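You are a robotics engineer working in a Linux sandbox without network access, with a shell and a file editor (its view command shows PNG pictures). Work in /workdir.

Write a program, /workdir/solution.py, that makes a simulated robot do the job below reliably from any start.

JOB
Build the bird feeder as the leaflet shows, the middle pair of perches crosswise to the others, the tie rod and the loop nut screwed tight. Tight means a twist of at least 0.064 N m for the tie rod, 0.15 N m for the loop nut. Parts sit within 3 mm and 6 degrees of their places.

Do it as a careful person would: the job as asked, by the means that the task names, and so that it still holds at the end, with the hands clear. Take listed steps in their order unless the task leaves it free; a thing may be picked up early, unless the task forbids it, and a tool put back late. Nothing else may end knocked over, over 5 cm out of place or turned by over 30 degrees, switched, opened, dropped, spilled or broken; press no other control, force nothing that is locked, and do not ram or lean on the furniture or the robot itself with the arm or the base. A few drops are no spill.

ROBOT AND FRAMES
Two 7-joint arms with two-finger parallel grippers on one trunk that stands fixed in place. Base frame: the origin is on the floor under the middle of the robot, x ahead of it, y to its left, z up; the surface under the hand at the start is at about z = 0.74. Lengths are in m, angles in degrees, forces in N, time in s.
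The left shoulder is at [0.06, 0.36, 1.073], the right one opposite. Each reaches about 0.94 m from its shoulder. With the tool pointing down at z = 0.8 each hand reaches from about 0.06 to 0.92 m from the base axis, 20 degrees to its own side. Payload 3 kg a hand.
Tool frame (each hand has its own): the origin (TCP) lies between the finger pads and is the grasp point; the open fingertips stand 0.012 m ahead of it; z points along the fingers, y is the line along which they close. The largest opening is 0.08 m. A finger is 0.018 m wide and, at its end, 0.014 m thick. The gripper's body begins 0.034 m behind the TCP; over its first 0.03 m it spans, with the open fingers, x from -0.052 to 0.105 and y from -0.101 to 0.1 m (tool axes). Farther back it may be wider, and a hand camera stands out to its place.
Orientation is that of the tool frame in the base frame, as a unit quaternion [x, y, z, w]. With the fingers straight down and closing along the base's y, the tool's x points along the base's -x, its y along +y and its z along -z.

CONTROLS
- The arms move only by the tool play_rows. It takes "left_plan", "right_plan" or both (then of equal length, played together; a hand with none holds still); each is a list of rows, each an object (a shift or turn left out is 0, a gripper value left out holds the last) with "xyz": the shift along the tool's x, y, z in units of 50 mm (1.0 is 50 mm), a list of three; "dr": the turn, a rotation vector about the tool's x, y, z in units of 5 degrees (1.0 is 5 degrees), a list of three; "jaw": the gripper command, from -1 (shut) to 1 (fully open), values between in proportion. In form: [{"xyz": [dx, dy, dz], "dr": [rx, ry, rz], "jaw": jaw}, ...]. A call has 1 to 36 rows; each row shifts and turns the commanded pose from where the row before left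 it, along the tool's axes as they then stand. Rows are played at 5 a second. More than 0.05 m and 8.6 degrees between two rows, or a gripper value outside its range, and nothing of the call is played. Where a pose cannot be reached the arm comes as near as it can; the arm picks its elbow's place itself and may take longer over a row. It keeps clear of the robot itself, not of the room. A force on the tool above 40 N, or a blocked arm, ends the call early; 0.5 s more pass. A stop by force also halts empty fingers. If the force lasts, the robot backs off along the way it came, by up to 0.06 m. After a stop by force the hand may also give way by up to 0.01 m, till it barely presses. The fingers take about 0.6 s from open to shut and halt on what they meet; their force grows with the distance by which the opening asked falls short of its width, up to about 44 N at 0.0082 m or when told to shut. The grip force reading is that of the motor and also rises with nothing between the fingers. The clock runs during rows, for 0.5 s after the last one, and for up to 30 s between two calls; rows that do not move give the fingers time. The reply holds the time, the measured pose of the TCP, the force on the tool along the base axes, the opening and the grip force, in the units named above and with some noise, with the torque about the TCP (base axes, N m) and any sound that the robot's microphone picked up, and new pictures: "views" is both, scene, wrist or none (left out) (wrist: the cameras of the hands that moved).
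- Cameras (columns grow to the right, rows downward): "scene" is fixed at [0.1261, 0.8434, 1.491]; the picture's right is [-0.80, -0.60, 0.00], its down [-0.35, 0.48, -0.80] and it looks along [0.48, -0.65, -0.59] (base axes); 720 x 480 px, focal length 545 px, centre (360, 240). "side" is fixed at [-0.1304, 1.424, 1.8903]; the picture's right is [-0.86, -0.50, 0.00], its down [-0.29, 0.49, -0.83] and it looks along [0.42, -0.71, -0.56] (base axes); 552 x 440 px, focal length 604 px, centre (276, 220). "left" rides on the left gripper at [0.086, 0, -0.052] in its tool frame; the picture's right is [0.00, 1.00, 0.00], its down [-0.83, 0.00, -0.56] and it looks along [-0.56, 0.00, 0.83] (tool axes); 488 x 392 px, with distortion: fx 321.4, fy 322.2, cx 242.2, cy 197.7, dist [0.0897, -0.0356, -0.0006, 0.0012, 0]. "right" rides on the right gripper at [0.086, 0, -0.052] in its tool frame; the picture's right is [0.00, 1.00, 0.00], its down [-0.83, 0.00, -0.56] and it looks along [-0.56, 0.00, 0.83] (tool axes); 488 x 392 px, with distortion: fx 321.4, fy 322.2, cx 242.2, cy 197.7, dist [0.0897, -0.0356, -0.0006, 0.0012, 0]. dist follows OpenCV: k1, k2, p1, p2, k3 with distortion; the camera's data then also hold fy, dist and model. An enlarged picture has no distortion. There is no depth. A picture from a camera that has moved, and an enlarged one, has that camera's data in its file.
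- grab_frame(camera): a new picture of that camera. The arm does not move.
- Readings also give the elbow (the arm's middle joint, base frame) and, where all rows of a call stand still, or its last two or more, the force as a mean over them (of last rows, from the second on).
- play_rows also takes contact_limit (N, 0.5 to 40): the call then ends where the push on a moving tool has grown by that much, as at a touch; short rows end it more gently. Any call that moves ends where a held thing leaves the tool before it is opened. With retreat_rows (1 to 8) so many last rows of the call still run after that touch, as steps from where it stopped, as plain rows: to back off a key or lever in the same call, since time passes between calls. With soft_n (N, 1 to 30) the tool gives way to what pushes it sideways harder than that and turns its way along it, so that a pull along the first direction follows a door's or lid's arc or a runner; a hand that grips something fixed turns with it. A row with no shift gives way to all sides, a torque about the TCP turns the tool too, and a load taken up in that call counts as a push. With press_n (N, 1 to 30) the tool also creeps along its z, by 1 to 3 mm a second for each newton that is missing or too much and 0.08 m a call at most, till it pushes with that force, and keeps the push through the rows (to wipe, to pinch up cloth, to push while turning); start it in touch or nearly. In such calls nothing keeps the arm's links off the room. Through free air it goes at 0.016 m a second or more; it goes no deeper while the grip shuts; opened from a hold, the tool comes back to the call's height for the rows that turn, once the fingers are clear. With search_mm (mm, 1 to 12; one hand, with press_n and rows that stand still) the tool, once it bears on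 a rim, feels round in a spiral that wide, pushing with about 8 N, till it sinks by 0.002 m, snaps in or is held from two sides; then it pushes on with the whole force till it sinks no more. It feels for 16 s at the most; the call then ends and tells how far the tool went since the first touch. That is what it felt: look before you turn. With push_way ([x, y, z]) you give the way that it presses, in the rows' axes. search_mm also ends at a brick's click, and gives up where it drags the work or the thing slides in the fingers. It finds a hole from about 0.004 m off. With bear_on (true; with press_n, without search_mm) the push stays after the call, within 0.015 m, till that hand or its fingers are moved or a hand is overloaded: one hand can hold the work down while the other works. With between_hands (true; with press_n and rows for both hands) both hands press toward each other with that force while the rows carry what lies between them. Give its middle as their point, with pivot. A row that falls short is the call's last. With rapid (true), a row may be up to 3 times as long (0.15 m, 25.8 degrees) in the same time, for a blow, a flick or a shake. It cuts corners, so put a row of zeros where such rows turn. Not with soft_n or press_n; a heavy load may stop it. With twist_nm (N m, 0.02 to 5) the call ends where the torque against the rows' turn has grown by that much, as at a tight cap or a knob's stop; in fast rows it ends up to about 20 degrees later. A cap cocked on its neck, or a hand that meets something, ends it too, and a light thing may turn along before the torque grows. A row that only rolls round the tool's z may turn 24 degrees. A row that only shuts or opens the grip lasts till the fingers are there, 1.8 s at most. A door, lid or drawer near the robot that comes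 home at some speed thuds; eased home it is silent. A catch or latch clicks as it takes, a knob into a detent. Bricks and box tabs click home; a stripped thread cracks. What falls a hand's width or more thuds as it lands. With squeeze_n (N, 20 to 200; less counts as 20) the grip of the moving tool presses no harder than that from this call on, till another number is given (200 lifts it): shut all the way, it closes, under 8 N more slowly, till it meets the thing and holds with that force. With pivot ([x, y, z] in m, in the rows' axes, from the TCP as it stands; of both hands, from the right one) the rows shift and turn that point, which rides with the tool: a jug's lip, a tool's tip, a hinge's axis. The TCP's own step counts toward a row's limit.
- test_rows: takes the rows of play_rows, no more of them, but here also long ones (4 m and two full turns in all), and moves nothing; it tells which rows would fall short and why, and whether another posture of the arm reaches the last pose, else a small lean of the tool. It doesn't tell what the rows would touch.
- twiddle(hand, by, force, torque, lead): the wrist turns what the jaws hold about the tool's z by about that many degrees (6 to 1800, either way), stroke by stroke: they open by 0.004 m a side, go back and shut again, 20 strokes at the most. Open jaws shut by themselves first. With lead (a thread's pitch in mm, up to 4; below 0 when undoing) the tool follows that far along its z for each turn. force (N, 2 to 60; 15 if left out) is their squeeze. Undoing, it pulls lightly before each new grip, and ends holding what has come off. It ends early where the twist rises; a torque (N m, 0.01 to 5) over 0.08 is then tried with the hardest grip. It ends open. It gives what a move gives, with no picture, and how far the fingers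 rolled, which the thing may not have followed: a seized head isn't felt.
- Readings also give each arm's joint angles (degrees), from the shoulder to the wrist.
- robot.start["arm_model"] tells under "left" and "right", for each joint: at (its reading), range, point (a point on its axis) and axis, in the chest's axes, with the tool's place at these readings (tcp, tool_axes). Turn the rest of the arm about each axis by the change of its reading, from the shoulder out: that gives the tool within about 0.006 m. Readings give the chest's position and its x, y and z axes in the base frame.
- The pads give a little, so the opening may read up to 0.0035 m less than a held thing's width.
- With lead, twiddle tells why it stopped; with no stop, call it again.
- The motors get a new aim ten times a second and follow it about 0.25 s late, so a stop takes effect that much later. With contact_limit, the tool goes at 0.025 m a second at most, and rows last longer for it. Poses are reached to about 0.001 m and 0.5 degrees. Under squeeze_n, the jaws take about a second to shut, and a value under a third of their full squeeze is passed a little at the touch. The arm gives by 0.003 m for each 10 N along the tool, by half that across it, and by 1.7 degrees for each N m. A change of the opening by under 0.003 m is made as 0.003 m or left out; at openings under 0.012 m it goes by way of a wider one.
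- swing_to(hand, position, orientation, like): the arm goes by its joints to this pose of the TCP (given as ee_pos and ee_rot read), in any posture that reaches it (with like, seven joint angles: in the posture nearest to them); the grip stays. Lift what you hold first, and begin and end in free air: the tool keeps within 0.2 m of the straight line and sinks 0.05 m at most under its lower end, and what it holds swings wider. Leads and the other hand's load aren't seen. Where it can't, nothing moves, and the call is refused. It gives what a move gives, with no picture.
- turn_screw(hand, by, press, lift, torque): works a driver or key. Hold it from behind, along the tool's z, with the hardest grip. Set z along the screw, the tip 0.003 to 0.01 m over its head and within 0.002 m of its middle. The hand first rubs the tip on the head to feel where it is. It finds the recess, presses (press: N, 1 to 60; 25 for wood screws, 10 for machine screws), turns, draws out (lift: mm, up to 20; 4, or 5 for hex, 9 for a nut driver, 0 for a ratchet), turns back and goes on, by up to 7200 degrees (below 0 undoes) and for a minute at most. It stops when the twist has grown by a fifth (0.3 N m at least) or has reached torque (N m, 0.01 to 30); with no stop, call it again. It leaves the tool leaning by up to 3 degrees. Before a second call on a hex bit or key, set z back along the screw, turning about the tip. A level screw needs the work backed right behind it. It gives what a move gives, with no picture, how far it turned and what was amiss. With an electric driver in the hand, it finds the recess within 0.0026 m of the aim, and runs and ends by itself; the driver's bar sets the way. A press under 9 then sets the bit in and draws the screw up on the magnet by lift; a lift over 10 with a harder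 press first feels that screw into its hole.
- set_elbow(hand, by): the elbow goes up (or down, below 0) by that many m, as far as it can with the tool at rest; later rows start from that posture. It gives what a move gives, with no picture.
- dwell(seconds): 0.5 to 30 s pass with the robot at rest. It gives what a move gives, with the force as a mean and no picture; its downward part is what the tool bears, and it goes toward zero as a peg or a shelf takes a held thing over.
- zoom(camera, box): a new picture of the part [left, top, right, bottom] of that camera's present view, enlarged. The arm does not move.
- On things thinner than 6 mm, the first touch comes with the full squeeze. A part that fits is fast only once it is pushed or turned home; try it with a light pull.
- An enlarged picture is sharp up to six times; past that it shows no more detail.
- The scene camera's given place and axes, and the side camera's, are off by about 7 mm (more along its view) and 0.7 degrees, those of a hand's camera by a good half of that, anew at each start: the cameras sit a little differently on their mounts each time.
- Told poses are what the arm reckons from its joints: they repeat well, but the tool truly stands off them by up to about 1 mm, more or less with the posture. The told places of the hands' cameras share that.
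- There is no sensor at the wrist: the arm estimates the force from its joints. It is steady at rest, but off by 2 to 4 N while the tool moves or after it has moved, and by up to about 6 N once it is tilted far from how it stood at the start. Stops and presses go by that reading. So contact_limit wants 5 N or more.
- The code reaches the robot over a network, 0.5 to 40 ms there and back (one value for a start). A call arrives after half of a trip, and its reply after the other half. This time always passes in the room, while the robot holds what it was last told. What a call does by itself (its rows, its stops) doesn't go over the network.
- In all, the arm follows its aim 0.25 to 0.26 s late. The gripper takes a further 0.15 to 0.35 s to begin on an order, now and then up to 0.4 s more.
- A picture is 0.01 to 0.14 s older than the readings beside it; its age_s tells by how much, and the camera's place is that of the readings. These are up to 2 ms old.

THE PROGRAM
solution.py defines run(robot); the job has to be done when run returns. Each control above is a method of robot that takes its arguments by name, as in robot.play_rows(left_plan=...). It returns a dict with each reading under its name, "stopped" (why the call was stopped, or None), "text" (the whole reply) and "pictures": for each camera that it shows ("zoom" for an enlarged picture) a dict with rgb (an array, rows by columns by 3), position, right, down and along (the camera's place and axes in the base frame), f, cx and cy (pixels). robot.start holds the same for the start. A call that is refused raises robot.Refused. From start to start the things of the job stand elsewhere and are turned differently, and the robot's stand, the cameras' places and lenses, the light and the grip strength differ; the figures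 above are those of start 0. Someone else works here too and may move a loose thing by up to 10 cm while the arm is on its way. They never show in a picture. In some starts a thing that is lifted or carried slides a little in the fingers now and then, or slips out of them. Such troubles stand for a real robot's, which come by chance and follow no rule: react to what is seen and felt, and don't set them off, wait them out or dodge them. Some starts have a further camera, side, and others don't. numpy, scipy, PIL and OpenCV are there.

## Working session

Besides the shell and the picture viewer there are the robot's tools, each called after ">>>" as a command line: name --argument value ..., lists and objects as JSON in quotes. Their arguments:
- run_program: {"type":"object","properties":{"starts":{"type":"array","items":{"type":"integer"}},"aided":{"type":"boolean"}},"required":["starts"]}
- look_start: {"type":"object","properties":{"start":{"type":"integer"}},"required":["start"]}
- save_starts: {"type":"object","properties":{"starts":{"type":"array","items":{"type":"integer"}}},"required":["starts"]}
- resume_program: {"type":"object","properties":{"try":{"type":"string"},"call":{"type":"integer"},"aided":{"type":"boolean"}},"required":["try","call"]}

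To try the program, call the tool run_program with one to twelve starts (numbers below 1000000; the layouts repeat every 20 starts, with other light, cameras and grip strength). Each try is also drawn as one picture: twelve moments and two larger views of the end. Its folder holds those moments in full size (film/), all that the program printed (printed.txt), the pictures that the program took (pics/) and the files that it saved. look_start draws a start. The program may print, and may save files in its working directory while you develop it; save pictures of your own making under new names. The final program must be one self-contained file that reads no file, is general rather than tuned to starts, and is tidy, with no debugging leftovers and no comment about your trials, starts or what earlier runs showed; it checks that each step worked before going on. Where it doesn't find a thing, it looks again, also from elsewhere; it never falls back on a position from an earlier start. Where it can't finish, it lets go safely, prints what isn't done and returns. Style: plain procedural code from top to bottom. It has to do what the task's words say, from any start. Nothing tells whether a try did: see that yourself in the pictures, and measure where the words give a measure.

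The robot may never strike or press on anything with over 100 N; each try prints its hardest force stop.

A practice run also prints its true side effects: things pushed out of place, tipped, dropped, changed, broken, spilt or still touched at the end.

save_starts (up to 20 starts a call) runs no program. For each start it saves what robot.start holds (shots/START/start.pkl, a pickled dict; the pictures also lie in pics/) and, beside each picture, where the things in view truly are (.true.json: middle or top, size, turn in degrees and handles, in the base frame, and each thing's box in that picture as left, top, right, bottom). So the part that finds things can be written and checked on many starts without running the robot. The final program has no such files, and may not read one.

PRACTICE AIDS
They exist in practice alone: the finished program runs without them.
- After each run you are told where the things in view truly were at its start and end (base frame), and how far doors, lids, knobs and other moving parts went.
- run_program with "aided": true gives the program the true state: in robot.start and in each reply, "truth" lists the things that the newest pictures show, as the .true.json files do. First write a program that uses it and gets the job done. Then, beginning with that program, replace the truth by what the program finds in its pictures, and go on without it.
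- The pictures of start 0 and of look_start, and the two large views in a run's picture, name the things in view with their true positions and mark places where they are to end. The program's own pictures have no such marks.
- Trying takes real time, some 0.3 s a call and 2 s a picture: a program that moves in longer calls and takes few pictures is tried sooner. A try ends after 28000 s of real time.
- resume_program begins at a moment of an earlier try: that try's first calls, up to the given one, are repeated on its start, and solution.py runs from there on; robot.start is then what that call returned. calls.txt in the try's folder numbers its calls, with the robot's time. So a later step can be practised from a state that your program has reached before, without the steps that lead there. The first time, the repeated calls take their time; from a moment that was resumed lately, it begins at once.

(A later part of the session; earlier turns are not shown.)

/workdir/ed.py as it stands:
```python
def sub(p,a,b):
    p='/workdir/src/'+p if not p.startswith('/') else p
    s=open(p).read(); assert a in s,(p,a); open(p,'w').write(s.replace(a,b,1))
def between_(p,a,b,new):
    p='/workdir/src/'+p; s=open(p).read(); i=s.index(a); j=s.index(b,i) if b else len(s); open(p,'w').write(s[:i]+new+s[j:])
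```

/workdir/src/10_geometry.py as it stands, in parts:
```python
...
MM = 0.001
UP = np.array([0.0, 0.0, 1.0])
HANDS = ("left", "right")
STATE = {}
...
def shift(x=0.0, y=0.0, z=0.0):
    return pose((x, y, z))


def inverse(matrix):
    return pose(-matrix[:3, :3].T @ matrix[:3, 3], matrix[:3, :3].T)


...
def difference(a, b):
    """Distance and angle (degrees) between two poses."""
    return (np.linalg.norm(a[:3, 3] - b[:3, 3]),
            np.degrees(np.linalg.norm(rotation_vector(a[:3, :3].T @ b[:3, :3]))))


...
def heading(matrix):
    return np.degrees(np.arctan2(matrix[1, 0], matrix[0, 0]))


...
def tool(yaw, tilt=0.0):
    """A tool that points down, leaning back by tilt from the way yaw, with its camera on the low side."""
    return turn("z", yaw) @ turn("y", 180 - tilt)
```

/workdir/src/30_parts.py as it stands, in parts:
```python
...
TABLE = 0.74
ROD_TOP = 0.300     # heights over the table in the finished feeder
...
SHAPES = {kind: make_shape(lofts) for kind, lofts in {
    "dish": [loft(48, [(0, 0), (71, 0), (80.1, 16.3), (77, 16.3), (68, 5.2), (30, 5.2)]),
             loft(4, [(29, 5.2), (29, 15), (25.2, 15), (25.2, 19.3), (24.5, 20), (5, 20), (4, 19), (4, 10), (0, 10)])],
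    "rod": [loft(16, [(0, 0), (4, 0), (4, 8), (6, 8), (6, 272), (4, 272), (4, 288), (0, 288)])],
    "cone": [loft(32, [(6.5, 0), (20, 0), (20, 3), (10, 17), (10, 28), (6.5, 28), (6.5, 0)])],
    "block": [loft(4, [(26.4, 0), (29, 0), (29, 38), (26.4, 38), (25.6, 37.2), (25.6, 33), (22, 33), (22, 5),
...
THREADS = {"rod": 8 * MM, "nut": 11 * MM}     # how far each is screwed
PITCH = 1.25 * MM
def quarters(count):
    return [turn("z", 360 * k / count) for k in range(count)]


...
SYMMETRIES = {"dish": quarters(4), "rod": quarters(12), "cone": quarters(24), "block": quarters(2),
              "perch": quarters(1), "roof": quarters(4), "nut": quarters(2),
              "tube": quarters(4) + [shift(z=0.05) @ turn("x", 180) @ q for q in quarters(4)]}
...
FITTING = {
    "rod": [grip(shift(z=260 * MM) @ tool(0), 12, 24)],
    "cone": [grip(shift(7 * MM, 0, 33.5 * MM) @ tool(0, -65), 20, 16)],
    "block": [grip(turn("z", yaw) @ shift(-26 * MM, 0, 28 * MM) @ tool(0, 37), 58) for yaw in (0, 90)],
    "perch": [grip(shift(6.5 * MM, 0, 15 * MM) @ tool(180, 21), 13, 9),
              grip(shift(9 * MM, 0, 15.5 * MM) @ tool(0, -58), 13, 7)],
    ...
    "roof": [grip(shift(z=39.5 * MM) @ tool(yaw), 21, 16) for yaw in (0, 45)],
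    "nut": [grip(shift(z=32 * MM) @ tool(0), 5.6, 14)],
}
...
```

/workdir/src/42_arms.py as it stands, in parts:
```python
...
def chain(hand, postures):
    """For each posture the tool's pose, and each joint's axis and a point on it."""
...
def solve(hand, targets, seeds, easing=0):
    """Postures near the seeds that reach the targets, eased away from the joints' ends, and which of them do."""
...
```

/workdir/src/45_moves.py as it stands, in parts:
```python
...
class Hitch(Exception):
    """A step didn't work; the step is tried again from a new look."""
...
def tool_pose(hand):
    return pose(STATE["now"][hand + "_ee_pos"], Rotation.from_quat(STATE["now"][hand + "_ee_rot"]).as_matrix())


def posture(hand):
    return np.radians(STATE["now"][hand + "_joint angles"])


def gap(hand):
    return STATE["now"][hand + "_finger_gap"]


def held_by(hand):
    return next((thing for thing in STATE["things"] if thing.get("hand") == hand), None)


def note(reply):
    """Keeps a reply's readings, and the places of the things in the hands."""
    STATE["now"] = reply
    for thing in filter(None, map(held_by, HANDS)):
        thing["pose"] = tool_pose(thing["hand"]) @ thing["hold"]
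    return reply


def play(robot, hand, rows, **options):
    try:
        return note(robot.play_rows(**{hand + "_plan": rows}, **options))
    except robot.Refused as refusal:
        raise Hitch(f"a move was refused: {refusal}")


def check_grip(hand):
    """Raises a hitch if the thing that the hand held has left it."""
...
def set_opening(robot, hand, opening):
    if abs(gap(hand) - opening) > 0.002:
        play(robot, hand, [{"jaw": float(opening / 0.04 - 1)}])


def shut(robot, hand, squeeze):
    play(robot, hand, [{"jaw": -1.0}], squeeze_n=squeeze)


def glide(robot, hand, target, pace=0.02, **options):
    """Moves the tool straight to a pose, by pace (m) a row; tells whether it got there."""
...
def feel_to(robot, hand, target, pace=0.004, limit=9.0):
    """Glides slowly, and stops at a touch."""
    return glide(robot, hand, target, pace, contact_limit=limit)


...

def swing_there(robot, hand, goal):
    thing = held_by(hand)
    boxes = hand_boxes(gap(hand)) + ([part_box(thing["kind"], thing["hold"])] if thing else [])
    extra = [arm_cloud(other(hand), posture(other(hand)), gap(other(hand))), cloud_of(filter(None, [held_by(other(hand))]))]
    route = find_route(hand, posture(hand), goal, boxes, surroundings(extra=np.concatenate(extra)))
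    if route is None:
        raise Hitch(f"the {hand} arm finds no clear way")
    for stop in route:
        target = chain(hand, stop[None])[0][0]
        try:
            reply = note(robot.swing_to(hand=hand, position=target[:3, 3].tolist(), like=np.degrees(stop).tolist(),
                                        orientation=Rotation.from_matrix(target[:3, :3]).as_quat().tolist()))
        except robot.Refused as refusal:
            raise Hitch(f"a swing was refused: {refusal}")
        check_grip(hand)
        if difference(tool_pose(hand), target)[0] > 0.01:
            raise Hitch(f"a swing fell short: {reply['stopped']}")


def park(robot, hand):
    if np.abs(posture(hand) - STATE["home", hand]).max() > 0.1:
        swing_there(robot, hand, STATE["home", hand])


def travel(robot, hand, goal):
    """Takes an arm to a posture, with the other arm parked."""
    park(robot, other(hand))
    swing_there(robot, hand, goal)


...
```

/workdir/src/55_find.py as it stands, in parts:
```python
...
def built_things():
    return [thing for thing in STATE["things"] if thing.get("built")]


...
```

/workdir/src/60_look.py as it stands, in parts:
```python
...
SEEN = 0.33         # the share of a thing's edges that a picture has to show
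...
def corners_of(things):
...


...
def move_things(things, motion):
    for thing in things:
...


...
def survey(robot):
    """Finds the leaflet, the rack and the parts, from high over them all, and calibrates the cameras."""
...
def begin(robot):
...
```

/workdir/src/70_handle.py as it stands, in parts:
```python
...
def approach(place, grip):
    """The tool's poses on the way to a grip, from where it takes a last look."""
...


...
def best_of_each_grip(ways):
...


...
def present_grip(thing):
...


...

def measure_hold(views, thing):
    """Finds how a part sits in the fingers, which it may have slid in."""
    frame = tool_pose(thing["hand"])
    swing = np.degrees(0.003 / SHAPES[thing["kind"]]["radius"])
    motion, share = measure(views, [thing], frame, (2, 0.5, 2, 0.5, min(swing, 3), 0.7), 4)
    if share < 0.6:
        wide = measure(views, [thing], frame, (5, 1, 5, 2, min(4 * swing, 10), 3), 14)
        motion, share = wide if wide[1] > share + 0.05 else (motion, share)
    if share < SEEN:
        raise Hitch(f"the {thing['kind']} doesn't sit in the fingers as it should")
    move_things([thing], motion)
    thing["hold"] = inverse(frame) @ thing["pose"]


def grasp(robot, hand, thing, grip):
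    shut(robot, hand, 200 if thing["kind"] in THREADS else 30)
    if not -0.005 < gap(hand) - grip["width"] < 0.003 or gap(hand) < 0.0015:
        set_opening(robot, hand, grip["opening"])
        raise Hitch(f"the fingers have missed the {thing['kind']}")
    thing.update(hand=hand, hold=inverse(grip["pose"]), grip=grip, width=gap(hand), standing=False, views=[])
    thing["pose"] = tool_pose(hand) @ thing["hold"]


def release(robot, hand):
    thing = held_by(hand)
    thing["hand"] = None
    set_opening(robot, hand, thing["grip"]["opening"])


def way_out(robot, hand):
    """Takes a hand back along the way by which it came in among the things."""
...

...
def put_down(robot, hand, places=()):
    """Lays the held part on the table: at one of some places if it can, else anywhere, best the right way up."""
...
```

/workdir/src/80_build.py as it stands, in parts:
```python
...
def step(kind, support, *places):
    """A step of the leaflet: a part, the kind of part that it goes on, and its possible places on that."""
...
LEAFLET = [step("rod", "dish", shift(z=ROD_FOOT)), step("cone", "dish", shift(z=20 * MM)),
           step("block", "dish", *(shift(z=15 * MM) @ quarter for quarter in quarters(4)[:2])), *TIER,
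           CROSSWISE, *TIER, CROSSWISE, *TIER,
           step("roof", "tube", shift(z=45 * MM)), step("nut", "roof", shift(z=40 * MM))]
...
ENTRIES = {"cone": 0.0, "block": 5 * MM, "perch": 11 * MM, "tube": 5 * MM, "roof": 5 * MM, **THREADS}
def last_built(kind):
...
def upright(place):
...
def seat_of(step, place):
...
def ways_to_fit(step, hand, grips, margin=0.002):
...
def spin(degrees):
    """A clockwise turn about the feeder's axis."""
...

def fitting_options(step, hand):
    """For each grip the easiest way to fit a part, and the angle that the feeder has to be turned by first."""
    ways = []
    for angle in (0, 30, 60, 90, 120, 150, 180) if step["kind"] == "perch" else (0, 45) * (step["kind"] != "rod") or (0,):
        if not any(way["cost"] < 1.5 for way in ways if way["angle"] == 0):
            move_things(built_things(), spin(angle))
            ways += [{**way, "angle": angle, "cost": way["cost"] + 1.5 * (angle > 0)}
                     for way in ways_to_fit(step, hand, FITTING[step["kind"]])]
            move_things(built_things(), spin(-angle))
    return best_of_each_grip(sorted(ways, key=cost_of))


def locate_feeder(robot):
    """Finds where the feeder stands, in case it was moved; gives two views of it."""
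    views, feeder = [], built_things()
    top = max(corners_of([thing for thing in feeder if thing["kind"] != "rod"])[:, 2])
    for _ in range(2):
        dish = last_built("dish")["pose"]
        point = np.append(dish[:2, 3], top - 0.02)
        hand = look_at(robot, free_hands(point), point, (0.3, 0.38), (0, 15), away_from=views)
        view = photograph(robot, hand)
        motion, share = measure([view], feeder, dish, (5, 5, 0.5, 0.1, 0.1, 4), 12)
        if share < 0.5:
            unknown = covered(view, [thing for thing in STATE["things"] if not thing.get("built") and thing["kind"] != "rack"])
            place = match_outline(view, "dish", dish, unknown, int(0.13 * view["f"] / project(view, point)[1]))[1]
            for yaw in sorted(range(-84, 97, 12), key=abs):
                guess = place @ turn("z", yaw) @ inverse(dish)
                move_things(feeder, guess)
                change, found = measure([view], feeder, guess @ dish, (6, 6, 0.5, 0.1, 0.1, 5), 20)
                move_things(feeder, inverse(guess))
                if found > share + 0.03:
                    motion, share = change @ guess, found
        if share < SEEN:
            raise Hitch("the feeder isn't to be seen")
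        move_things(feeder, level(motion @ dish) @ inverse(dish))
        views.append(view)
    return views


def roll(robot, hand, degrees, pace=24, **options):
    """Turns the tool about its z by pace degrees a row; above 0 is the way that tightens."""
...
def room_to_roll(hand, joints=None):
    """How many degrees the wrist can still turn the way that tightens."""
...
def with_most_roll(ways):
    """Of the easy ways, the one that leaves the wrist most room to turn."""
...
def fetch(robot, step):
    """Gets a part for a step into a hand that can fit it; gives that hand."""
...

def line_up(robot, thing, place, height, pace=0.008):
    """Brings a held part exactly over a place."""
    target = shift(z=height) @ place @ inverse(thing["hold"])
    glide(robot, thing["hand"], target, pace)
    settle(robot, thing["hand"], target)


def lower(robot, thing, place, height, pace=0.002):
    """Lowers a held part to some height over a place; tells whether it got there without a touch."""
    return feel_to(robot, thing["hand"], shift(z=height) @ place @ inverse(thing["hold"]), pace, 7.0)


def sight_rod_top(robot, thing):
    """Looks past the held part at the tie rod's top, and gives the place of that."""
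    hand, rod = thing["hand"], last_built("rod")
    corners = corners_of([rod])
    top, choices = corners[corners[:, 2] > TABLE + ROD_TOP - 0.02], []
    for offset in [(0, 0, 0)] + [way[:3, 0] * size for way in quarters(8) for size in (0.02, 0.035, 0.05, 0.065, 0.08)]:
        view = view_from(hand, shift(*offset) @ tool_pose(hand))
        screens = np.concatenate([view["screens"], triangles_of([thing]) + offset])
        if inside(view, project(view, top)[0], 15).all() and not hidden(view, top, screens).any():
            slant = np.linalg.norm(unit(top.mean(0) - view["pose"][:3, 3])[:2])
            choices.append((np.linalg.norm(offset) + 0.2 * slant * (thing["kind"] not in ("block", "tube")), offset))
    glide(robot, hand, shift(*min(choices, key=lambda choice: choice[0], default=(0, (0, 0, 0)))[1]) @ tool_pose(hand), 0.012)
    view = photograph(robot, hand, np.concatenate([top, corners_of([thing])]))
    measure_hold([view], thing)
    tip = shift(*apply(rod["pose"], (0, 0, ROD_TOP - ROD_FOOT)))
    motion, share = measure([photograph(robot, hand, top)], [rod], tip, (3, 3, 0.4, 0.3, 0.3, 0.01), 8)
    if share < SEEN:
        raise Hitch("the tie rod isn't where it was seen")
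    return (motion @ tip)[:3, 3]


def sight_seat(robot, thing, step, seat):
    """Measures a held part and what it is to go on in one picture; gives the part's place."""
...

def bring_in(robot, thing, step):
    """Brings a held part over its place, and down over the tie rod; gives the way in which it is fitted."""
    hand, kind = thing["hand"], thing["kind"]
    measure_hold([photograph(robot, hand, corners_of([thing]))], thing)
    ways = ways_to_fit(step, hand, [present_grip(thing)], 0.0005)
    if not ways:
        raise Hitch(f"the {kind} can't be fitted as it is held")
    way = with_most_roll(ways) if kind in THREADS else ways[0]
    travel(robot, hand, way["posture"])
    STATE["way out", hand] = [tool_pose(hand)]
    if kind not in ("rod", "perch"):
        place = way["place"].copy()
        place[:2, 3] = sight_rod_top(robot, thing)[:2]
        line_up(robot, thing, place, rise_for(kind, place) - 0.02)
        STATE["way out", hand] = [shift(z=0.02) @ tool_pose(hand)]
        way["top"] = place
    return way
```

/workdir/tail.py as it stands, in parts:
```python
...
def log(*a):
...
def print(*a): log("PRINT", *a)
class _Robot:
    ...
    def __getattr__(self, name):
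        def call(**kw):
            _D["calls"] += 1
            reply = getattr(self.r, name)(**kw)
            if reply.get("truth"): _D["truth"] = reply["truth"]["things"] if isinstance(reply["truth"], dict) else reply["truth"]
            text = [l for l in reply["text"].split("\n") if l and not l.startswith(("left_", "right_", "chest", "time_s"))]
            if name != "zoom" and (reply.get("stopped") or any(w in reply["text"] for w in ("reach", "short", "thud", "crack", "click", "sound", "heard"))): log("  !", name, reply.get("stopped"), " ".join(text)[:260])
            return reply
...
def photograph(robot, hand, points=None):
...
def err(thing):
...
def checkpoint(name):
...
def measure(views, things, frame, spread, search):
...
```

```bash
cd /workdir && cut -c1-220 runs/017_start0/log.txt
```

```text
[123s c68 v24] start [ 594.9   29.4 1023.5] tip [594.6   30.52 763.5 ] F [0.9 0.9 0.9] Tz 0.05 j7 -196.7 gap 0.0119 None
[124s c69 v24] (0.3, 0, 0) [ 595.    29.1 1023.4] tip [594.7   30.22 763.4 ] F [1.1 0.9 0.7] Tz 0.06 j7 -196.7 gap 0.0119 None
[124s c70 v24] (0.3, 0, 0) [ 595.    29.1 1023.4] tip [594.7   30.22 763.4 ] F [1.1 1.  0.7] Tz 0.07 j7 -196.7 gap 0.0119 None
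[125s c71 v24] (-0.3, 0, 0) [ 595.    29.1 1023.4] tip [594.7   30.22 763.4 ] F [1.1 1.  0.6] Tz 0.06 j7 -196.7 gap 0.0119 None
[126s c72 v24] (-0.3, 0, 0) [ 595.    29.1 1023.4] tip [594.7   30.22 763.4 ] F [1.  1.  0.7] Tz 0.06 j7 -196.7 gap 0.0119 None
[127s c73 v24] (0, 0.5, 0) [ 595.    29.1 1023.4] tip [594.7   30.22 763.4 ] F [1.  0.9 0.7] Tz 0.06 j7 -196.7 gap 0.0119 None
[128s c74 v24] (0, -0.5, 0) [ 595.    29.1 1023.4] tip [594.7   30.22 763.4 ] F [1.  1.  0.7] Tz 0.06 j7 -196.7 gap 0.0119 None
[128s c75 v24] (0, 1, 0) [ 594.5   29.9 1023.1] tip [594.2   31.02 763.1 ] F [ 0.6 -0.5  0. ] Tz 0.04 j7 -196.6 gap 0.0119 None
[129s c76 v24] (0, -1, 0) [ 595.1   29.1 1023.9] tip [594.8   30.22 763.9 ] F [-0.2  0.6 -0.4] Tz 0.02 j7 -196.7 gap 0.0119 None
[130s c77 v24] (0, 0, 0.5) [ 595.1   29.1 1023.8] tip [594.8   30.22 763.8 ] F [-0.2  0.5 -0.3] Tz 0.02 j7 -196.7 gap 0.0119 None
[130s c78 v24] (0, 0, -0.5) [ 595.1   29.1 1023.8] tip [594.8   30.22 763.8 ] F [-0.3  0.6 -0.3] Tz 0.02 j7 -196.7 gap 0.0119 None
[131s c79 v24] off [-0.3092  0.3535 11.8859]
[132s c80 v24] off [-0.3092  0.3535 11.8859]
[132s c81 v24] off [ 0.3908 -0.5465 11.4859]
[133s c82 v24] off [-0.1092  0.3535 12.2859]
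[133s c83 v24]   ! play_rows stopped in row 8 (right hand): the force on the tool changed by as much as was asked; the commanded pose now lies on the row's line, as far along as the tool got right joints allow a turn abo
[135s c83 v24] touch [ 595.8   28.5 1019.8] tip [595.45  28.89 759.8 ] F [-1.3  1.2  1.4] Tz 0.19 j7 -196.7 gap 0.0119 stopped in row 8 (right hand): the force on the tool changed by as much as was asked; the commanded p
[135s c83 v24] err [0.  1.7 0.2] lean 0.2/0 yaw -96.9/144.0
[135s c83 v24] time_s: 135.4
left_ee_pos: [0.33, 0.58, 1.1698]
left_ee_rot: [0.0, 1.0, -0.002, 0.001]
left_ft_force: [1.5, 1.5, -2.9]
left_wrist_torque: [-0.08, 0.1, -0.1]
left_finger_gap: 0.08
left_grasp_force: 0.2
left_joint angles: [-12.1, -41.7, -20.6, 139.4, -13.5, 80.6, -25.5]
left_elbow: [-0.095, 0.3572, 1.36]
right_ee_pos: [0.5958, 0.0285, 1.0198]
right_ee_rot: [0.748, 0.663, 0.0, -0.001]
right_ft_force: [-1.3, 1.2, 1.4]
right_wrist_torque: [-0.1, -0.05, 0.19]
right_finger_gap: 0.0119
right_grasp_force: 44.0
right_joint angles: [-20.6, 56.9, 81.6, 91.9, -56.7, 81.8, -196.7]
right_elbow: [0.3428, -0.3791, 1.2361]
right joints allow a turn about the tool's z of: [340.0, -10.0]
chest position: [-0.0001, -0.0001, 1.073]
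chest axes: [[1.0, 0.0, 0.0], [0.0, 1.0, 0.0], [0.0, 0.0, 1.0]]
stopped in row 8 (right hand): the force on the tool changed by as much as was asked; the commanded pose now lies on the row's line, as far along as the tool got
[137s c85 v25] press [ 595.4   28.9 1019.7] tip [595.44  29.63 759.7 ] F [0.  1.5 9.1] Tz 0.06 j7 -196.6 gap 0.0119 None
[139s c86 v25] roll [ 596.7   28.8 1019.3] tip [597.17  29.37 759.3 ] F [ 1.7 -0.4  8.7] Tz -0.02 j7 -129.4 gap 0.0119 None
[142s c87 v25] roll [ 595.9   27.9 1019. ] tip [596.88  28.53 759.  ] F [-1.2 -0.6  8.9] Tz 0.03 j7 -63.1 gap 0.0119 None
[144s c88 v25] roll [ 595.3   29.7 1018.7] tip [596.25  30.12 758.7 ] F [-3.3 -2.6  9.8] Tz 0.07 j7 3.0 gap 0.0119 None
[146s c89 v25] roll [ 596.2   29.8 1018.7] tip [597.05  31.21 758.71] F [-1.7  1.6  8.4] Tz 0.17 j7 70.4 gap 0.0119 None
[146s c90 v26] err [-1.6 -0.2  0.1] lean 0.3/0 yaw -25.0/-144.0
[146s c90 v26] checkpoint first cpu 0 real 110
[148s c91 v26] open [ 596.3   29.8 1018.6] tip [597.15  31.21 758.61] F [-1.2 -1.5  2.2] Tz 0.17 j7 70.4 gap 0.0238 None
[151s c92 v26] back [ 595.1   28.1 1014.5] tip [593.94  28.01 754.5 ] F [ 0.5 -1.1  1.5] Tz 0.04 j7 -179.0 gap 0.0238 None
[152s c93 v26] shut [ 595.2   28.1 1014.2] tip [593.59  27.75 754.21] F [ 0.4 -1.9  1.9] Tz -0.09 j7 -178.5 gap 0.0119 None
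[152s c94 v26]   ! play_rows stopped in row 2 (right hand): the torque grew by the amount asked; the commanded pose is now the measured one right joints allow a turn about the tool's z of: [310.0, -40.0] stopped in row 2
[153s c94 v26] stroke [ 595.    28.4 1014.2] tip [594.3   28.62 754.2 ] F [-1.1 -1.2  3. ] Tz 0.1 j7 -172.6 gap 0.0119 stopped in row 2 (right hand): the torque grew by the amount asked; the commanded pose is now the mea
[154s c95 v26] open [ 595.1   28.4 1014.2] tip [594.4   28.62 754.2 ] F [-0.3 -0.8  2.5] Tz -0.01 j7 -172.6 gap 0.0238 None
[154s c96 v26] back [ 594.7   28.6 1014.3] tip [593.57  28.34 754.3 ] F [-0.7 -1.5  3.6] Tz 0.01 j7 -195.1 gap 0.0238 None
[155s c97 v26] shut [ 595.1   27.8 1013.7] tip [593.96  27.55 753.7 ] F [-0.4 -2.   2.6] Tz 0.12 j7 -194.5 gap 0.0119 None
[160s c98 v26] stroke [ 596.9   29.3 1012.7] tip [597.27  30.27 752.7 ] F [2.1 0.9 9.8] Tz 0.0 j7 84.4 gap 0.0119 None
[161s c99 v26] open [ 597.    29.7 1012.7] tip [597.19  30.19 752.7 ] F [-0.6 -0.6  1.5] Tz 0.0 j7 84.5 gap 0.0238 None
[164s c100 v26] back [ 594.3   30.1 1012.4] tip [594.5   30.81 752.4 ] F [-5.   1.4 13.1] Tz 0.04 j7 -179.3 gap 0.0238 None
[165s c101 v26] shut [ 594.7   30.2 1012. ] tip [594.96  29.75 752.  ] F [-4.1  1.4 12.3] Tz 0.03 j7 -179.1 gap 0.0119 None
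[165s c102 v26]   ! play_rows stopped in row 4 (right hand): the torque grew by the amount asked; the commanded pose is now the measured one right joints allow a turn about the tool's z of: [260.0, -90.0] stopped in row 
[167s c102 v26] stroke [ 594.3   30.6 1012.2] tip [593.75  31.62 752.2 ] F [0.1 0.6 1.9] Tz 0.12 j7 -128.6 gap 0.0119 stopped in row 4 (right hand): the torque grew by the amount asked; the commanded pose is now the meas
[168s c103 v26] open [ 595.1   30.  1012.1] tip [594.55  31.02 752.1 ] F [0.9 0.1 1.7] Tz 0.04 j7 -128.7 gap 0.0241 None
[169s c104 v26] back [ 595.5   30.4 1012.3] tip [596.04  31.43 752.3 ] F [ 0.1 -0.3  2.2] Tz 0.14 j7 -191.6 gap 0.0241 None
[170s c105 v26] shut [ 595.    30.5 1012.5] tip [595.55  31.53 752.5 ] F [-0.8 -0.8  1.8] Tz 0.12 j7 -191.0 gap 0.0119 None
[175s c106 v26] stroke [ 595.7   31.4 1011.4] tip [597.29  32.39 751.41] F [-0.3 -1.7 11.2] Tz 0.12 j7 89.6 gap 0.0119 None
[176s c107 v26] open [ 595.7   31.5 1011.3] tip [597.29  32.49 751.31] F [ 0.2 -1.3  0.3] Tz 0.14 j7 89.6 gap 0.0241 None
[179s c108 v26] back [ 594.6   31.8 1012. ] tip [595.43  34.62 752.02] F [-3.3  2.3 14.7] Tz 0.06 j7 -180.6 gap 0.0241 None
[180s c109 v26] shut [ 594.7   31.4 1012. ] tip [595.08  33.97 752.01] F [-0.9  2.7 14.6] Tz 0.09 j7 -180.3 gap 0.0119 None
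[186s c110 v26] stroke [ 595.7   31.4 1010.9] tip [595.97  31.84 750.9 ] F [-1.3 -0.7 12.9] Tz 0.01 j7 101.9 gap 0.0119 None
[187s c111 v26] open [ 595.7   31.6 1010.9] tip [595.97  32.04 750.9 ] F [-1.4 -1.5  2.1] Tz 0.12 j7 101.9 gap 0.0241 None
[190s c112 v26] back [ 595.1   32.  1011.9] tip [596.01  33.64 751.91] F [-1.   0.1 17.7] Tz 0.11 j7 -179.8 gap 0.0241 None
[192s c113 v26] shut [ 595.1   31.8 1011.9] tip [596.02  32.28 751.9 ] F [-1.   0.  17.8] Tz 0.1 j7 -179.9 gap 0.0119 None
[197s c114 v26] stroke [ 595.8   31.6 1010.8] tip [596.52  31.76 750.8 ] F [ 0.7  0.3 10.1] Tz -0.03 j7 103.6 gap 0.0119 None
[198s c115 v26] open [ 595.9   31.6 1010.8] tip [596.62  31.76 750.8 ] F [ 1.1 -1.5  0.8] Tz 0.03 j7 103.6 gap 0.0238 None
[202s c116 v26] back [ 595.    32.1 1011.9] tip [594.73  34.89 751.92] F [-0.4 -1.9 13.8] Tz 0.07 j7 -181.0 gap 0.0238 None
[203s c117 v26] shut [ 595.1   31.9 1011.9] tip [595.77  34.   751.91] F [-0.7 -1.9 14.5] Tz 0.01 j7 -180.8 gap 0.0119 None
[203s c118 v26]   ! play_rows stopped in row 3 (right hand): the torque grew by the amount asked; the commanded pose is now the measured one right joints allow a turn about the tool's z of: [280.0, -70.0] stopped in row 
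[204s c118 v26] stroke [ 595.    32.2 1011.7] tip [596.39  33.46 751.71] F [ 0.6 -2.3  1.3] Tz 0.09 j7 -146.2 gap 0.0119 stopped in row 3 (right hand): the torque grew by the amount asked; the commanded pose is now the m
[205s c119 v26] open [ 595.1   32.1 1011.7] tip [596.49  33.36 751.71] F [ 0.7 -2.4  1. ] Tz 0.08 j7 -146.2 gap 0.0238 None
[206s c120 v26] back [ 594.8   32.4 1012. ] tip [597.25  33.4  752.01] F [ 3.  -1.2  0.5] Tz 0.0 j7 -192.5 gap 0.0238 None
[207s c121 v26] shut [ 595.2   32.1 1011.8] tip [596.07  34.55 751.81] F [ 2.7 -2.   0.4] Tz 0.02 j7 -192.7 gap 0.0119 None
[207s c122 v26]   ! play_rows stopped in row 3 (right hand): the torque grew by the amount asked; the commanded pose is now the measured one right joints allow a turn about the tool's z of: [300.0, -50.0] stopped in row 
[208s c122 v26] stroke [ 595.3   32.6 1011.8] tip [597.88  34.64 751.82] F [-0.5 -1.9  0.6] Tz 0.07 j7 -167.4 gap 0.0119 stopped in row 3 (right hand): the torque grew by the amount asked; the commanded pose is now the m
[209s c123 v26] open [ 595.3   32.6 1011.7] tip [597.88  34.64 751.72] F [ 0.1 -1.6  0.9] Tz 0.12 j7 -167.4 gap 0.0241 None
[209s c124 v27] err [-0.   0.9 -5.9] lean 0.8/0 yaw -140.2/43.0 err [-1.3 -3.8  0.1] lean 0.0/0 yaw -6.8/169.0
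[209s c124 v27] checkpoint screwed cpu 0 real 173
```

```bash
cd /workdir
python3 - <<'E'
from ed import *
sub('30_parts.py','@ tool(0), 5.6, 14)]','@ tool(0), 5.6, 34)]')
between_('70_handle.py','def measure_hold','def release','''def measure_hold(views, thing):
    """Finds how a part sits in the fingers, which it may have slid in."""
    frame = tool_pose(thing["hand"])
    thing["pose"] = frame @ thing["first hold"]
    swing = np.degrees(0.003 / SHAPES[thing["kind"]]["radius"])
    motion, share = measure(views, [thing], frame, (1.5, 0.5, 1.5, 0.5, min(swing, 3), 0.7), 4)
    if share < 0.6 or difference(motion @ frame, frame)[0] > 0.003:
        wide = measure(views, [thing], frame, (5, 1, 5, 2, min(4 * swing, 10), 3), 14)
        if wide[1] > share + 0.05:
            motion, share = wide
            thing["first hold"] = inverse(frame) @ motion @ thing["pose"]
    if share >= SEEN:
        thing["hold"] = inverse(frame) @ motion @ thing["pose"] if thing["pose"] is not None else None
    thing["pose"] = frame @ thing["hold"]
    if share < SEEN:
        raise Hitch(f"the {thing['kind']} doesn't sit in the fingers as it should")


def grasp(robot, hand, thing, grip):
    shut(robot, hand, 36)
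    if not -0.005 < gap(hand) - grip["width"] < 0.003 or gap(hand) < 0.0015:
        set_opening(robot, hand, grip["opening"])
        raise Hitch(f"the fingers have missed the {thing['kind']}")
    thing.update(hand=hand, grip=grip, width=gap(hand), standing=False, views=[])
    thing["hold"] = thing["first hold"] = inverse(grip["pose"])
    note(STATE["now"])


'''.replace(' if thing["pose"] is not None else None',''))
between_('80_build.py','def fitting_options','def locate_feeder','''def fitting_options(step, hand):
    """For each grip the easiest way to fit a part, and the angle that the feeder has to be turned by first."""
    ways, grips = [], FITTING[step["kind"]]
    for angle in {"rod": (0,), "perch": range(0, 181, 30)}.get(step["kind"], (0, 45)):
        move_things(built_things(), spin(angle))
        ways += [{**way, "angle": angle, "cost": way["cost"] + 1.5 * (angle > 0)} for way in ways_to_fit(step, hand, grips)]
        move_things(built_things(), spin(-angle))
        grips = [grip for grip in grips if not any(way["grip"] is grip and way["cost"] < 1.8 for way in ways)]
    return best_of_each_grip(sorted(ways, key=cost_of))


''')
between_('80_build.py','def line_up','def sight_rod_top','''def line_up(robot, thing, place, height, pace=0.008):
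    """Brings a held part over a place."""
    glide(robot, thing["hand"], shift(z=height) @ place @ inverse(thing["hold"]), pace)


def descend(robot, thing, place, heights):
    """Lowers a held part through some heights (mm) over a place, steering its foot; tells if it met nothing."""
    hand = thing["hand"]
    for height in heights:
        error = place[:3, 3] + height * MM * UP - thing["pose"][:3, 3]
        if not feel_to(robot, hand, shift(*error) @ tool_pose(hand), 0.002, 8.0):
            return False
    return True


''')
between_('80_build.py','def bring_in',None,'''def thread_on(robot, thing, place):
    """Lowers a held part over the tie rod's top; the cone and the roof fit closely there."""
    kind, top = thing["kind"], place.copy()
    top[:2, 3] = sight_rod_top(robot, thing)[:2]
    top[2, 3] = TABLE + ROD_TOP - 5 * MM * (kind == "roof")
    line_up(robot, thing, top, 0.018)
    STATE["way out", thing["hand"]] = [shift(z=0.01) @ tool_pose(thing["hand"])]
    if kind in ("cone", "roof"):
        for offset in [np.eye(4)] + [quarter @ shift(0.8 * MM) @ inverse(quarter) for quarter in quarters(4)]:
            if descend(robot, thing, offset @ top, (12, 7, 3, 0, -4, -9, -12, -14, -17, -22)):
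                break
            line_up(robot, thing, top, 0.018)
        else:
            raise Hitch(f"the {kind} doesn't go over the tie rod")
    return top


def set_down(robot, thing, step, way):
    """Lines a held part up with what it goes on, lowers it into its seat and lets go."""
    hand, kind = thing["hand"], thing["kind"]
    place, entry = seat_of(step, way["seat"]), ENTRIES[kind] / MM
    if not glide(robot, hand, shift(z=(entry + 14) * MM) @ place @ inverse(thing["hold"]), 0.01, contact_limit=12):
        raise Hitch(f"the {kind} has met something on its way down")
    for _ in range(3 * (kind not in ("cone", "roof"))):
        place = sight_seat(robot, thing, step, way["seat"])
        distance, angle = difference(shift(z=(entry + 14) * MM) @ place, thing["pose"])
        line_up(robot, thing, place, (entry + 12) * MM)
        if distance < 0.002 and angle < 2:
            break
    descend(robot, thing, place, (entry + 8, entry + 5, entry + 2.5, entry + 0.5, max(entry - 3, 1), 1))
    if thing["pose"][2, 3] - place[2, 3] > 0.003:
        raise Hitch(f"the {kind} doesn't go into its seat")
    release(robot, hand)
    STATE["way out", hand] = approach(tool_pose(hand), {"pose": np.eye(4)})[1::-1]
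    way_out(robot, hand)
    thing["pose"] = seat_of(step, way["label"])


def is_seated(views, thing, step, label):
    """Measures a part at its place, and what it stands on; tells whether it sits as it should."""
    support = last_built(step["support"])
    motion, share = measure(views, [support], support["pose"], (1, 1, 1, 2, 2, 1), 4)
    if share > 0.45 and difference(motion @ support["pose"], support["pose"])[1] > 3.5:
        raise Hitch(f"the {support['kind']} under the {thing['kind']} sits askew")
    round_part = len(SYMMETRIES[thing["kind"]]) > 8
    motion, share = measure(views, [thing], thing["pose"], (1.5, 1.5, 3, 3, 3, 0.01 if round_part else 3), 7)
    move_things([thing], motion)
    distance, angle = difference(thing["pose"], seat_of(step, label))
    return share > SEEN and distance < 0.0025 and angle < 4


def start_thread(robot, thing, step, way):
    """Sets a held part on the mouth of its thread and gives it its first turn; gives its place."""
    hand, kind = thing["hand"], thing["kind"]
    place, entry = seat_of(step, way["seat"]), THREADS[kind] / MM
    for _ in range(4):
        if kind == "nut":
            place[:2, 3] = thread_on(robot, thing, place)[:2, 3]
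        else:
            line_up(robot, thing, place, (entry + 12) * MM)
            place = sight_seat(robot, thing, step, way["seat"])
        descend(robot, thing, place, entry + np.array([9, 6, 4, 2, 0.5, -1.5, -3.5, -5.5, -7.5, -10]))
        play(robot, hand, [{}] * 4, press_n=PRESS)
        height = tool_pose(hand)[2, 3]
        turned = stroke(robot, thing, 330, 12)
        if height - tool_pose(hand)[2, 3] > 0.5 * PITCH * turned / 360:
            return place, turned
        way_out(robot, hand)
        STATE["way out", hand] = [tool_pose(hand)]
        wind_back(robot, hand, tool_pose(hand), turned)
    raise Hitch(f"the {kind}'s thread doesn't catch")


PRESS = 10


def stroke(robot, thing, degrees, pace):
    """Turns a gripped part the way that tightens, pressing on it; gives how far the wrist went."""
    hand = thing["hand"]
    room = room_to_roll(hand)
    roll(robot, hand, min(degrees, room + 5), pace, press_n=PRESS)
    check_grip(hand)
    return room - room_to_roll(hand)


def wind_back(robot, hand, target, degrees):
    """Rolls the wrist back by some degrees, and sets the tool upright at the target's position."""
    seed = posture(hand)
    tools, axes, _ = chain(hand, seed[None])
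    seed[6] -= np.radians(degrees) * np.sign(axes[0, 6] @ tools[0, :3, 2])
    target = shift(*target[:3, 3]) @ tool(heading(tool_pose(hand)) + degrees - 180)
    swing(robot, hand, solve(hand, target[None], [seed])[0][0], target)


def screw_home(robot, thing, place, turned):
    """Screws a part on, stroke by stroke, till the twist shows that it is tight."""
    hand, kind, grip = thing["hand"], thing["kind"], thing["grip"]
    whole = THREADS[kind] / PITCH * 360
    release(robot, hand)
    while turned < whole + 720:
        back = 180 if kind == "nut" else 325 - room_to_roll(hand)
        back += 180 * (kind == "nut" and room_to_roll(hand) < -20)
        wind_back(robot, hand, shift(z=max(whole - turned, 0) / 360 * PITCH) @ place @ grip["pose"], back)
        grasp(robot, hand, thing, grip)
        turned += stroke(robot, thing, 192 if kind == "nut" else 330, 20)
        twisting = STATE["now"][hand + "_wrist_torque"][2]
        release(robot, hand)
        log("stroke", round(turned), tool_pose(hand)[:3, 3], twisting, STATE["now"][hand + "_wrist_torque"][2])
    STATE["way out", hand] = [shift(z=0.075) @ tool_pose(hand)]
    way_out(robot, hand)


def fit(robot, step):
    """Fetches a step's part, unless a hand has it, and builds it in."""
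    kind = step["kind"]
    hand = next(filter(held_by, HANDS), None) or fetch(robot, step)
    thing = held_by(hand)
    measure_hold([photograph(robot, hand, corners_of([thing]))], thing)
    ways = ways_to_fit(step, hand, [present_grip(thing)], 0.0005)
    if not ways:
        put_down(robot, hand)
        raise Hitch(f"the {kind} can't be fitted as it was held")
    way = with_most_roll(ways) if kind in THREADS else ways[0]
    travel(robot, hand, way["posture"])
    STATE["way out", hand] = [tool_pose(hand)]
    if kind in THREADS:
        screw_home(robot, thing, *start_thread(robot, thing, step, way))
        thing["pose"] = seat_of(step, way["label"]) if kind == "rod" else upright(thing["pose"])
    else:
        if kind != "perch":
            thread_on(robot, thing, way["place"])
        set_down(robot, thing, step, way)
    if not is_seated([photograph(robot, hand, corners_of([thing]))], thing, step, way["label"]):
        raise Hitch(f"the {kind} doesn't sit right")
    thing.update(built=True, pose=upright(thing["pose"]))


''')
between_('45_moves.py','    for stop in route:','def park','''    for stop in route:
        swing(robot, hand, stop, chain(hand, stop[None])[0][0])


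''')
sub('45_moves.py','def swing_there','''def swing(robot, hand, joints, target):
    try:
        reply = note(robot.swing_to(hand=hand, position=target[:3, 3].tolist(), like=np.degrees(joints).tolist(),
                                    orientation=Rotation.from_matrix(target[:3, :3]).as_quat().tolist()))
    except robot.Refused as refusal:
        raise Hitch(f"a swing was refused: {refusal}")
    check_grip(hand)
    if difference(tool_pose(hand), target)[0] > 0.01:
        raise Hitch(f"a swing fell short: {reply['stopped']}")


def swing_there''')
sub('/workdir/tail.py','''" ".join(text)[:260])''','''" ".join(t for t in text if "joints allow" not in t and t != reply.get("stopped"))[:160])''')
sub('/workdir/tail.py','''log("  !", name, reply.get("stopped"), ''','''log("  !", name, (reply.get("stopped") or "")[:90], ''')
s=open('/workdir/tail.py').read()
s+='''def _wrap(name, after):
    f = globals()[name]
    def g(*a, **k):
        r = f(*a, **k); after(r, *a); return r
    globals()[name] = g
_wrap("sharpen", lambda r, robot, h, t: log("  sharpen", h, t["kind"], err(t)))
_wrap("grasp", lambda r, robot, h, t, g: t["kind"] in THREADS and t["pose"][2, 3] and False or log("  grasp", h, t["kind"], gap(h)))
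_wrap("measure_hold", lambda r, v, t: log("  hold", err(t)))
_wrap("sight_seat", lambda r, robot, t, st, seat: log("  support", err(last_built(st["support"]))))
_wrap("sight_rod_top", lambda r, robot, t: log("  rod top", r, "axis", last_built("dish")["pose"][:2, 3]))
_wrap("descend", lambda r, robot, t, p, hs: log("  descend", r, ((t["pose"][:3, 3] - p[:3, 3]) * 1000).round(1), STATE["now"][t["hand"] + "_ft_force"]))
_wrap("is_seated", lambda r, v, t, st, l: log("  seated", r, np.round(difference(t["pose"], seat_of(st, l)), 4), err(t)))
_wrap("look_closely", lambda r, robot, t: log("  looked", t["kind"], [(x["kind"], round(x["score"], 2), err(x)) for x in STATE["things"] if x.get("views")]))
_wrap("turn_feeder", lambda r, robot, d: log("  turned", d, err(last_built("dish"))))
_wrap("put_down", lambda r, robot, h, *p: log("  put down", h))
def steps(robot, first, last):
    try:
        for n in range(first, last):
            log("STEP", n, LEAFLET[n]["kind"])
            for t in STATE["things"]: t["views"] = []
            fit(robot, LEAFLET[n]); checkpoint(f"s{n + 1}")
    except Exception: print(_tb.format_exc()); checkpoint("fail")
'''
open('/workdir/tail.py','w').write(s)
E
cat > e1.py <<'E'
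def run(robot):
    robot=_Robot(robot); begin(robot); survey(robot); checkpoint('s0'); steps(robot,0,6)
E
./build.sh tail.py e1.py
```

```text
1951 solution.py
```

>>> run_program --starts '[1,2,8,9]' --aided true

```text
start 1: the program ran to its end; ended at 127 s after 67 calls; force stops 0; side effects: bf rod is still touched; picture: runs/018_start1/film.png
truly, at the start (base frame, m): feeder dish middle [0.61, -0.051, 0.75], turned 107.0 degrees; seed cone middle [0.396, 0.004, 0.754], turned -119.0 degrees; port block middle [0.381, 0.228, 0.759], turned 92.0 degrees; perch middle [0.376, -0.163, 0.746], turned -142.0 degrees; perch middle [0.571, -0.306, 0.761], turned -156.0 degrees; seed tube middle [0.472, 0.264, 0.765], turned 103.0 degrees; port block middle [0.526, 0.134, 0.759], turned -81.0 degrees; perch middle [0.586, -0.339, 0.761], turned -156.0 degrees; perch middle [0.601, -0.372, 0.761], turned -156.0 degrees; seed tube middle [0.514, 0.436, 0.765], turned -81.0 degrees; port block middle [0.651, 0.151, 0.759], turned 10.0 degrees; perch middle [0.615, -0.405, 0.761], turned -156.0 degrees; perch middle [0.63, -0.438, 0.761], turned -156.0 degrees; seed tube middle [0.65, 0.263, 0.765], turned 163.0 degrees; feeder roof middle [0.428, -0.299, 0.76], turned 85.0 degrees; tie rod middle [0.67, -0.471, 0.888], turned -66.0 degrees
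truly, at the end (base frame, m): feeder dish middle [0.611, -0.048, 0.762], turned 30.0 degrees; seed cone middle [0.396, 0.004, 0.754], turned -119.0 degrees; port block middle [0.381, 0.228, 0.759], turned 92.0 degrees; perch middle [0.376, -0.163, 0.746], turned -142.0 degrees; perch middle [0.571, -0.306, 0.761], turned -156.0 degrees; seed tube middle [0.472, 0.264, 0.765], turned 103.0 degrees; port block middle [0.526, 0.134, 0.759], turned -81.0 degrees; perch middle [0.586, -0.339, 0.761], turned -156.0 degrees; perch middle [0.6, -0.372, 0.761], turned -156.0 degrees; seed tube middle [0.514, 0.436, 0.765], turned -81.0 degrees; port block middle [0.651, 0.151, 0.759], turned 10.0 degrees; perch middle [0.615, -0.405, 0.761], turned -156.0 degrees; perch middle [0.63, -0.438, 0.761], turned -156.0 degrees; seed tube middle [0.65, 0.263, 0.765], turned 163.0 degrees; feeder roof middle [0.428, -0.299, 0.76], turned 85.0 degrees; tie rod middle [0.61, -0.05, 0.915], turned 167.0 degrees

start 2: the program ran to its end; ended at 380 s after 172 calls; force stops 0; side effects: bf port2 is still touched; picture: runs/018_start2/film.png
truly, at the start (base frame, m): feeder dish middle [0.664, 0.045, 0.75], turned -10.0 degrees; seed cone middle [0.483, 0.389, 0.754], turned -168.0 degrees; port block middle [0.441, 0.234, 0.759], turned 166.0 degrees; perch middle [0.832, 0.037, 0.746], turned 86.0 degrees; perch middle [0.614, -0.124, 0.761], turned 170.0 degrees; seed tube middle [0.785, 0.345, 0.765], turned 77.0 degrees; port block middle [0.655, 0.201, 0.759], turned -90.0 degrees; perch middle [0.608, -0.16, 0.761], turned 170.0 degrees; perch middle [0.601, -0.195, 0.761], turned 170.0 degrees; seed tube middle [0.547, 0.273, 0.765], turned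 133.0 degrees; port block middle [0.491, 0.026, 0.759], turned 66.0 degrees; perch middle [0.595, -0.231, 0.761], turned 170.0 degrees; perch middle [0.616, -0.436, 0.746], turned -13.0 degrees; seed tube middle [0.765, 0.187, 0.765], turned 149.0 degrees; feeder roof middle [0.469, -0.203, 0.76], turned 85.0 degrees; tie rod middle [0.603, -0.316, 0.888], turned -100.0 degrees
truly, at the end (base frame, m): feeder dish middle [0.665, 0.046, 0.75], turned -26.0 degrees; seed cone middle [0.665, 0.046, 0.774], turned -37.0 degrees; port block middle [0.441, 0.234, 0.759], turned 166.0 degrees; perch middle [0.832, 0.037, 0.746], turned 86.0 degrees; perch middle [0.614, -0.124, 0.761], turned 170.0 degrees; seed tube middle [0.785, 0.345, 0.765], turned 77.0 degrees; port block middle [0.655, 0.201, 0.759], turned -90.0 degrees; perch middle [0.607, -0.16, 0.761], turned 170.0 degrees; perch middle [0.601, -0.195, 0.761], turned 170.0 degrees; seed tube middle [0.547, 0.273, 0.765], turned 133.0 degrees; port block middle [0.665, 0.046, 0.779], turned 168.0 degrees; perch middle [0.595, -0.231, 0.761], turned 170.0 degrees; perch middle [0.616, -0.436, 0.746], turned -13.0 degrees; seed tube middle [0.765, 0.187, 0.765], turned 149.0 degrees; feeder roof middle [0.469, -0.203, 0.76], turned 85.0 degrees; tie rod middle [0.665, 0.046, 0.896], turned -129.0 degrees

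start 8: the program ran to its end; ended at 258 s after 98 calls; force stops 0; side effects: none; picture: runs/018_start8/film.png
truly, at the start (base frame, m): feeder dish middle [0.536, 0.006, 0.75], turned -94.0 degrees; seed cone middle [0.392, 0.416, 0.754], turned -45.0 degrees; port block middle [0.355, 0.032, 0.759], turned 100.0 degrees; perch middle [0.373, -0.103, 0.746], turned 63.0 degrees; perch middle [0.663, -0.112, 0.761], turned -180.0 degrees; seed tube middle [0.445, 0.25, 0.765], turned -152.0 degrees; port block middle [0.328, 0.157, 0.759], turned -11.0 degrees; perch middle [0.663, -0.148, 0.761], turned -180.0 degrees; perch middle [0.663, -0.184, 0.761], turned -180.0 degrees; seed tube middle [0.478, 0.409, 0.765], turned -172.0 degrees; port block middle [0.638, 0.233, 0.759], turned -68.0 degrees; perch middle [0.592, -0.227, 0.75], turned -177.0 degrees; perch middle [0.521, -0.448, 0.746], turned 5.0 degrees; seed tube middle [0.587, 0.336, 0.765], turned -14.0 degrees; feeder roof middle [0.498, -0.177, 0.76], turned 84.0 degrees; tie rod middle [0.685, -0.303, 0.888], turned -90.0 degrees
truly, at the end (base frame, m): feeder dish middle [0.526, -0.005, 0.75], turned -145.0 degrees; seed cone middle [0.392, 0.416, 0.754], turned -45.0 degrees; port block middle [0.355, 0.032, 0.759], turned 100.0 degrees; perch middle [0.373, -0.103, 0.746], turned 63.0 degrees; perch middle [0.663, -0.112, 0.761], turned -180.0 degrees; seed tube middle [0.445, 0.25, 0.765], turned -152.0 degrees; port block middle [0.328, 0.157, 0.759], turned -11.0 degrees; perch middle [0.663, -0.148, 0.761], turned -180.0 degrees; perch middle [0.663, -0.184, 0.761], turned -180.0 degrees; seed tube middle [0.478, 0.409, 0.765], turned -172.0 degrees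; port block middle [0.638, 0.233, 0.759], turned -68.0 degrees; perch middle [0.592, -0.227, 0.75], turned -177.0 degrees; perch middle [0.521, -0.448, 0.746], turned 5.0 degrees; seed tube middle [0.587, 0.336, 0.765], turned -14.0 degrees; feeder roof middle [0.498, -0.177, 0.76], turned 84.0 degrees; tie rod middle [0.526, -0.005, 0.896], turned 66.0 degrees

start 9: the program ran to its end; ended at 131 s after 64 calls; force stops 1, the hardest at 54 N; side effects: none; picture: runs/018_start9/film.png
truly, at the start (base frame, m): feeder dish middle [0.435, 0.002, 0.75], turned 95.0 degrees; seed cone middle [0.327, 0.399, 0.754], turned 38.0 degrees; port block middle [0.335, 0.229, 0.759], turned -26.0 degrees; perch middle [0.609, 0.052, 0.746], turned 76.0 degrees; perch middle [0.638, -0.12, 0.746], turned -83.0 degrees; seed tube middle [0.512, 0.262, 0.765], turned -15.0 degrees; port block middle [0.281, 0.08, 0.759], turned 4.0 degrees; perch middle [0.537, -0.197, 0.761], turned 180.0 degrees; perch middle [0.537, -0.233, 0.761], turned 180.0 degrees; seed tube middle [0.445, 0.345, 0.765], turned -12.0 degrees; port block middle [0.598, 0.141, 0.759], turned -72.0 degrees; perch middle [0.537, -0.269, 0.761], turned 180.0 degrees; perch middle [0.537, -0.305, 0.761], turned 180.0 degrees; seed tube middle [0.594, 0.314, 0.765], turned -145.0 degrees; feeder roof middle [0.37, -0.191, 0.76], turned 106.0 degrees; tie rod middle [0.56, -0.352, 0.888], turned -90.0 degrees
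truly, at the end (base frame, m): feeder dish middle [0.435, 0.004, 0.75], turned 93.0 degrees; seed cone middle [0.327, 0.399, 0.754], turned 38.0 degrees; port block middle [0.335, 0.229, 0.759], turned -26.0 degrees; perch middle [0.609, 0.052, 0.746], turned 76.0 degrees; perch middle [0.638, -0.12, 0.746], turned -83.0 degrees; seed tube middle [0.512, 0.262, 0.765], turned -15.0 degrees; port block middle [0.281, 0.08, 0.759], turned 4.0 degrees; perch middle [0.537, -0.197, 0.761], turned 180.0 degrees; perch middle [0.537, -0.233, 0.761], turned 180.0 degrees; seed tube middle [0.445, 0.345, 0.765], turned -12.0 degrees; port block middle [0.598, 0.141, 0.759], turned -72.0 degrees; perch middle [0.537, -0.269, 0.761], turned 180.0 degrees; perch middle [0.537, -0.305, 0.761], turned 180.0 degrees; seed tube middle [0.594, 0.314, 0.765], turned -145.0 degrees; feeder roof middle [0.37, -0.191, 0.76], turned 106.0 degrees; tie rod middle [0.435, 0.004, 0.902], turned 158.0 degrees
```

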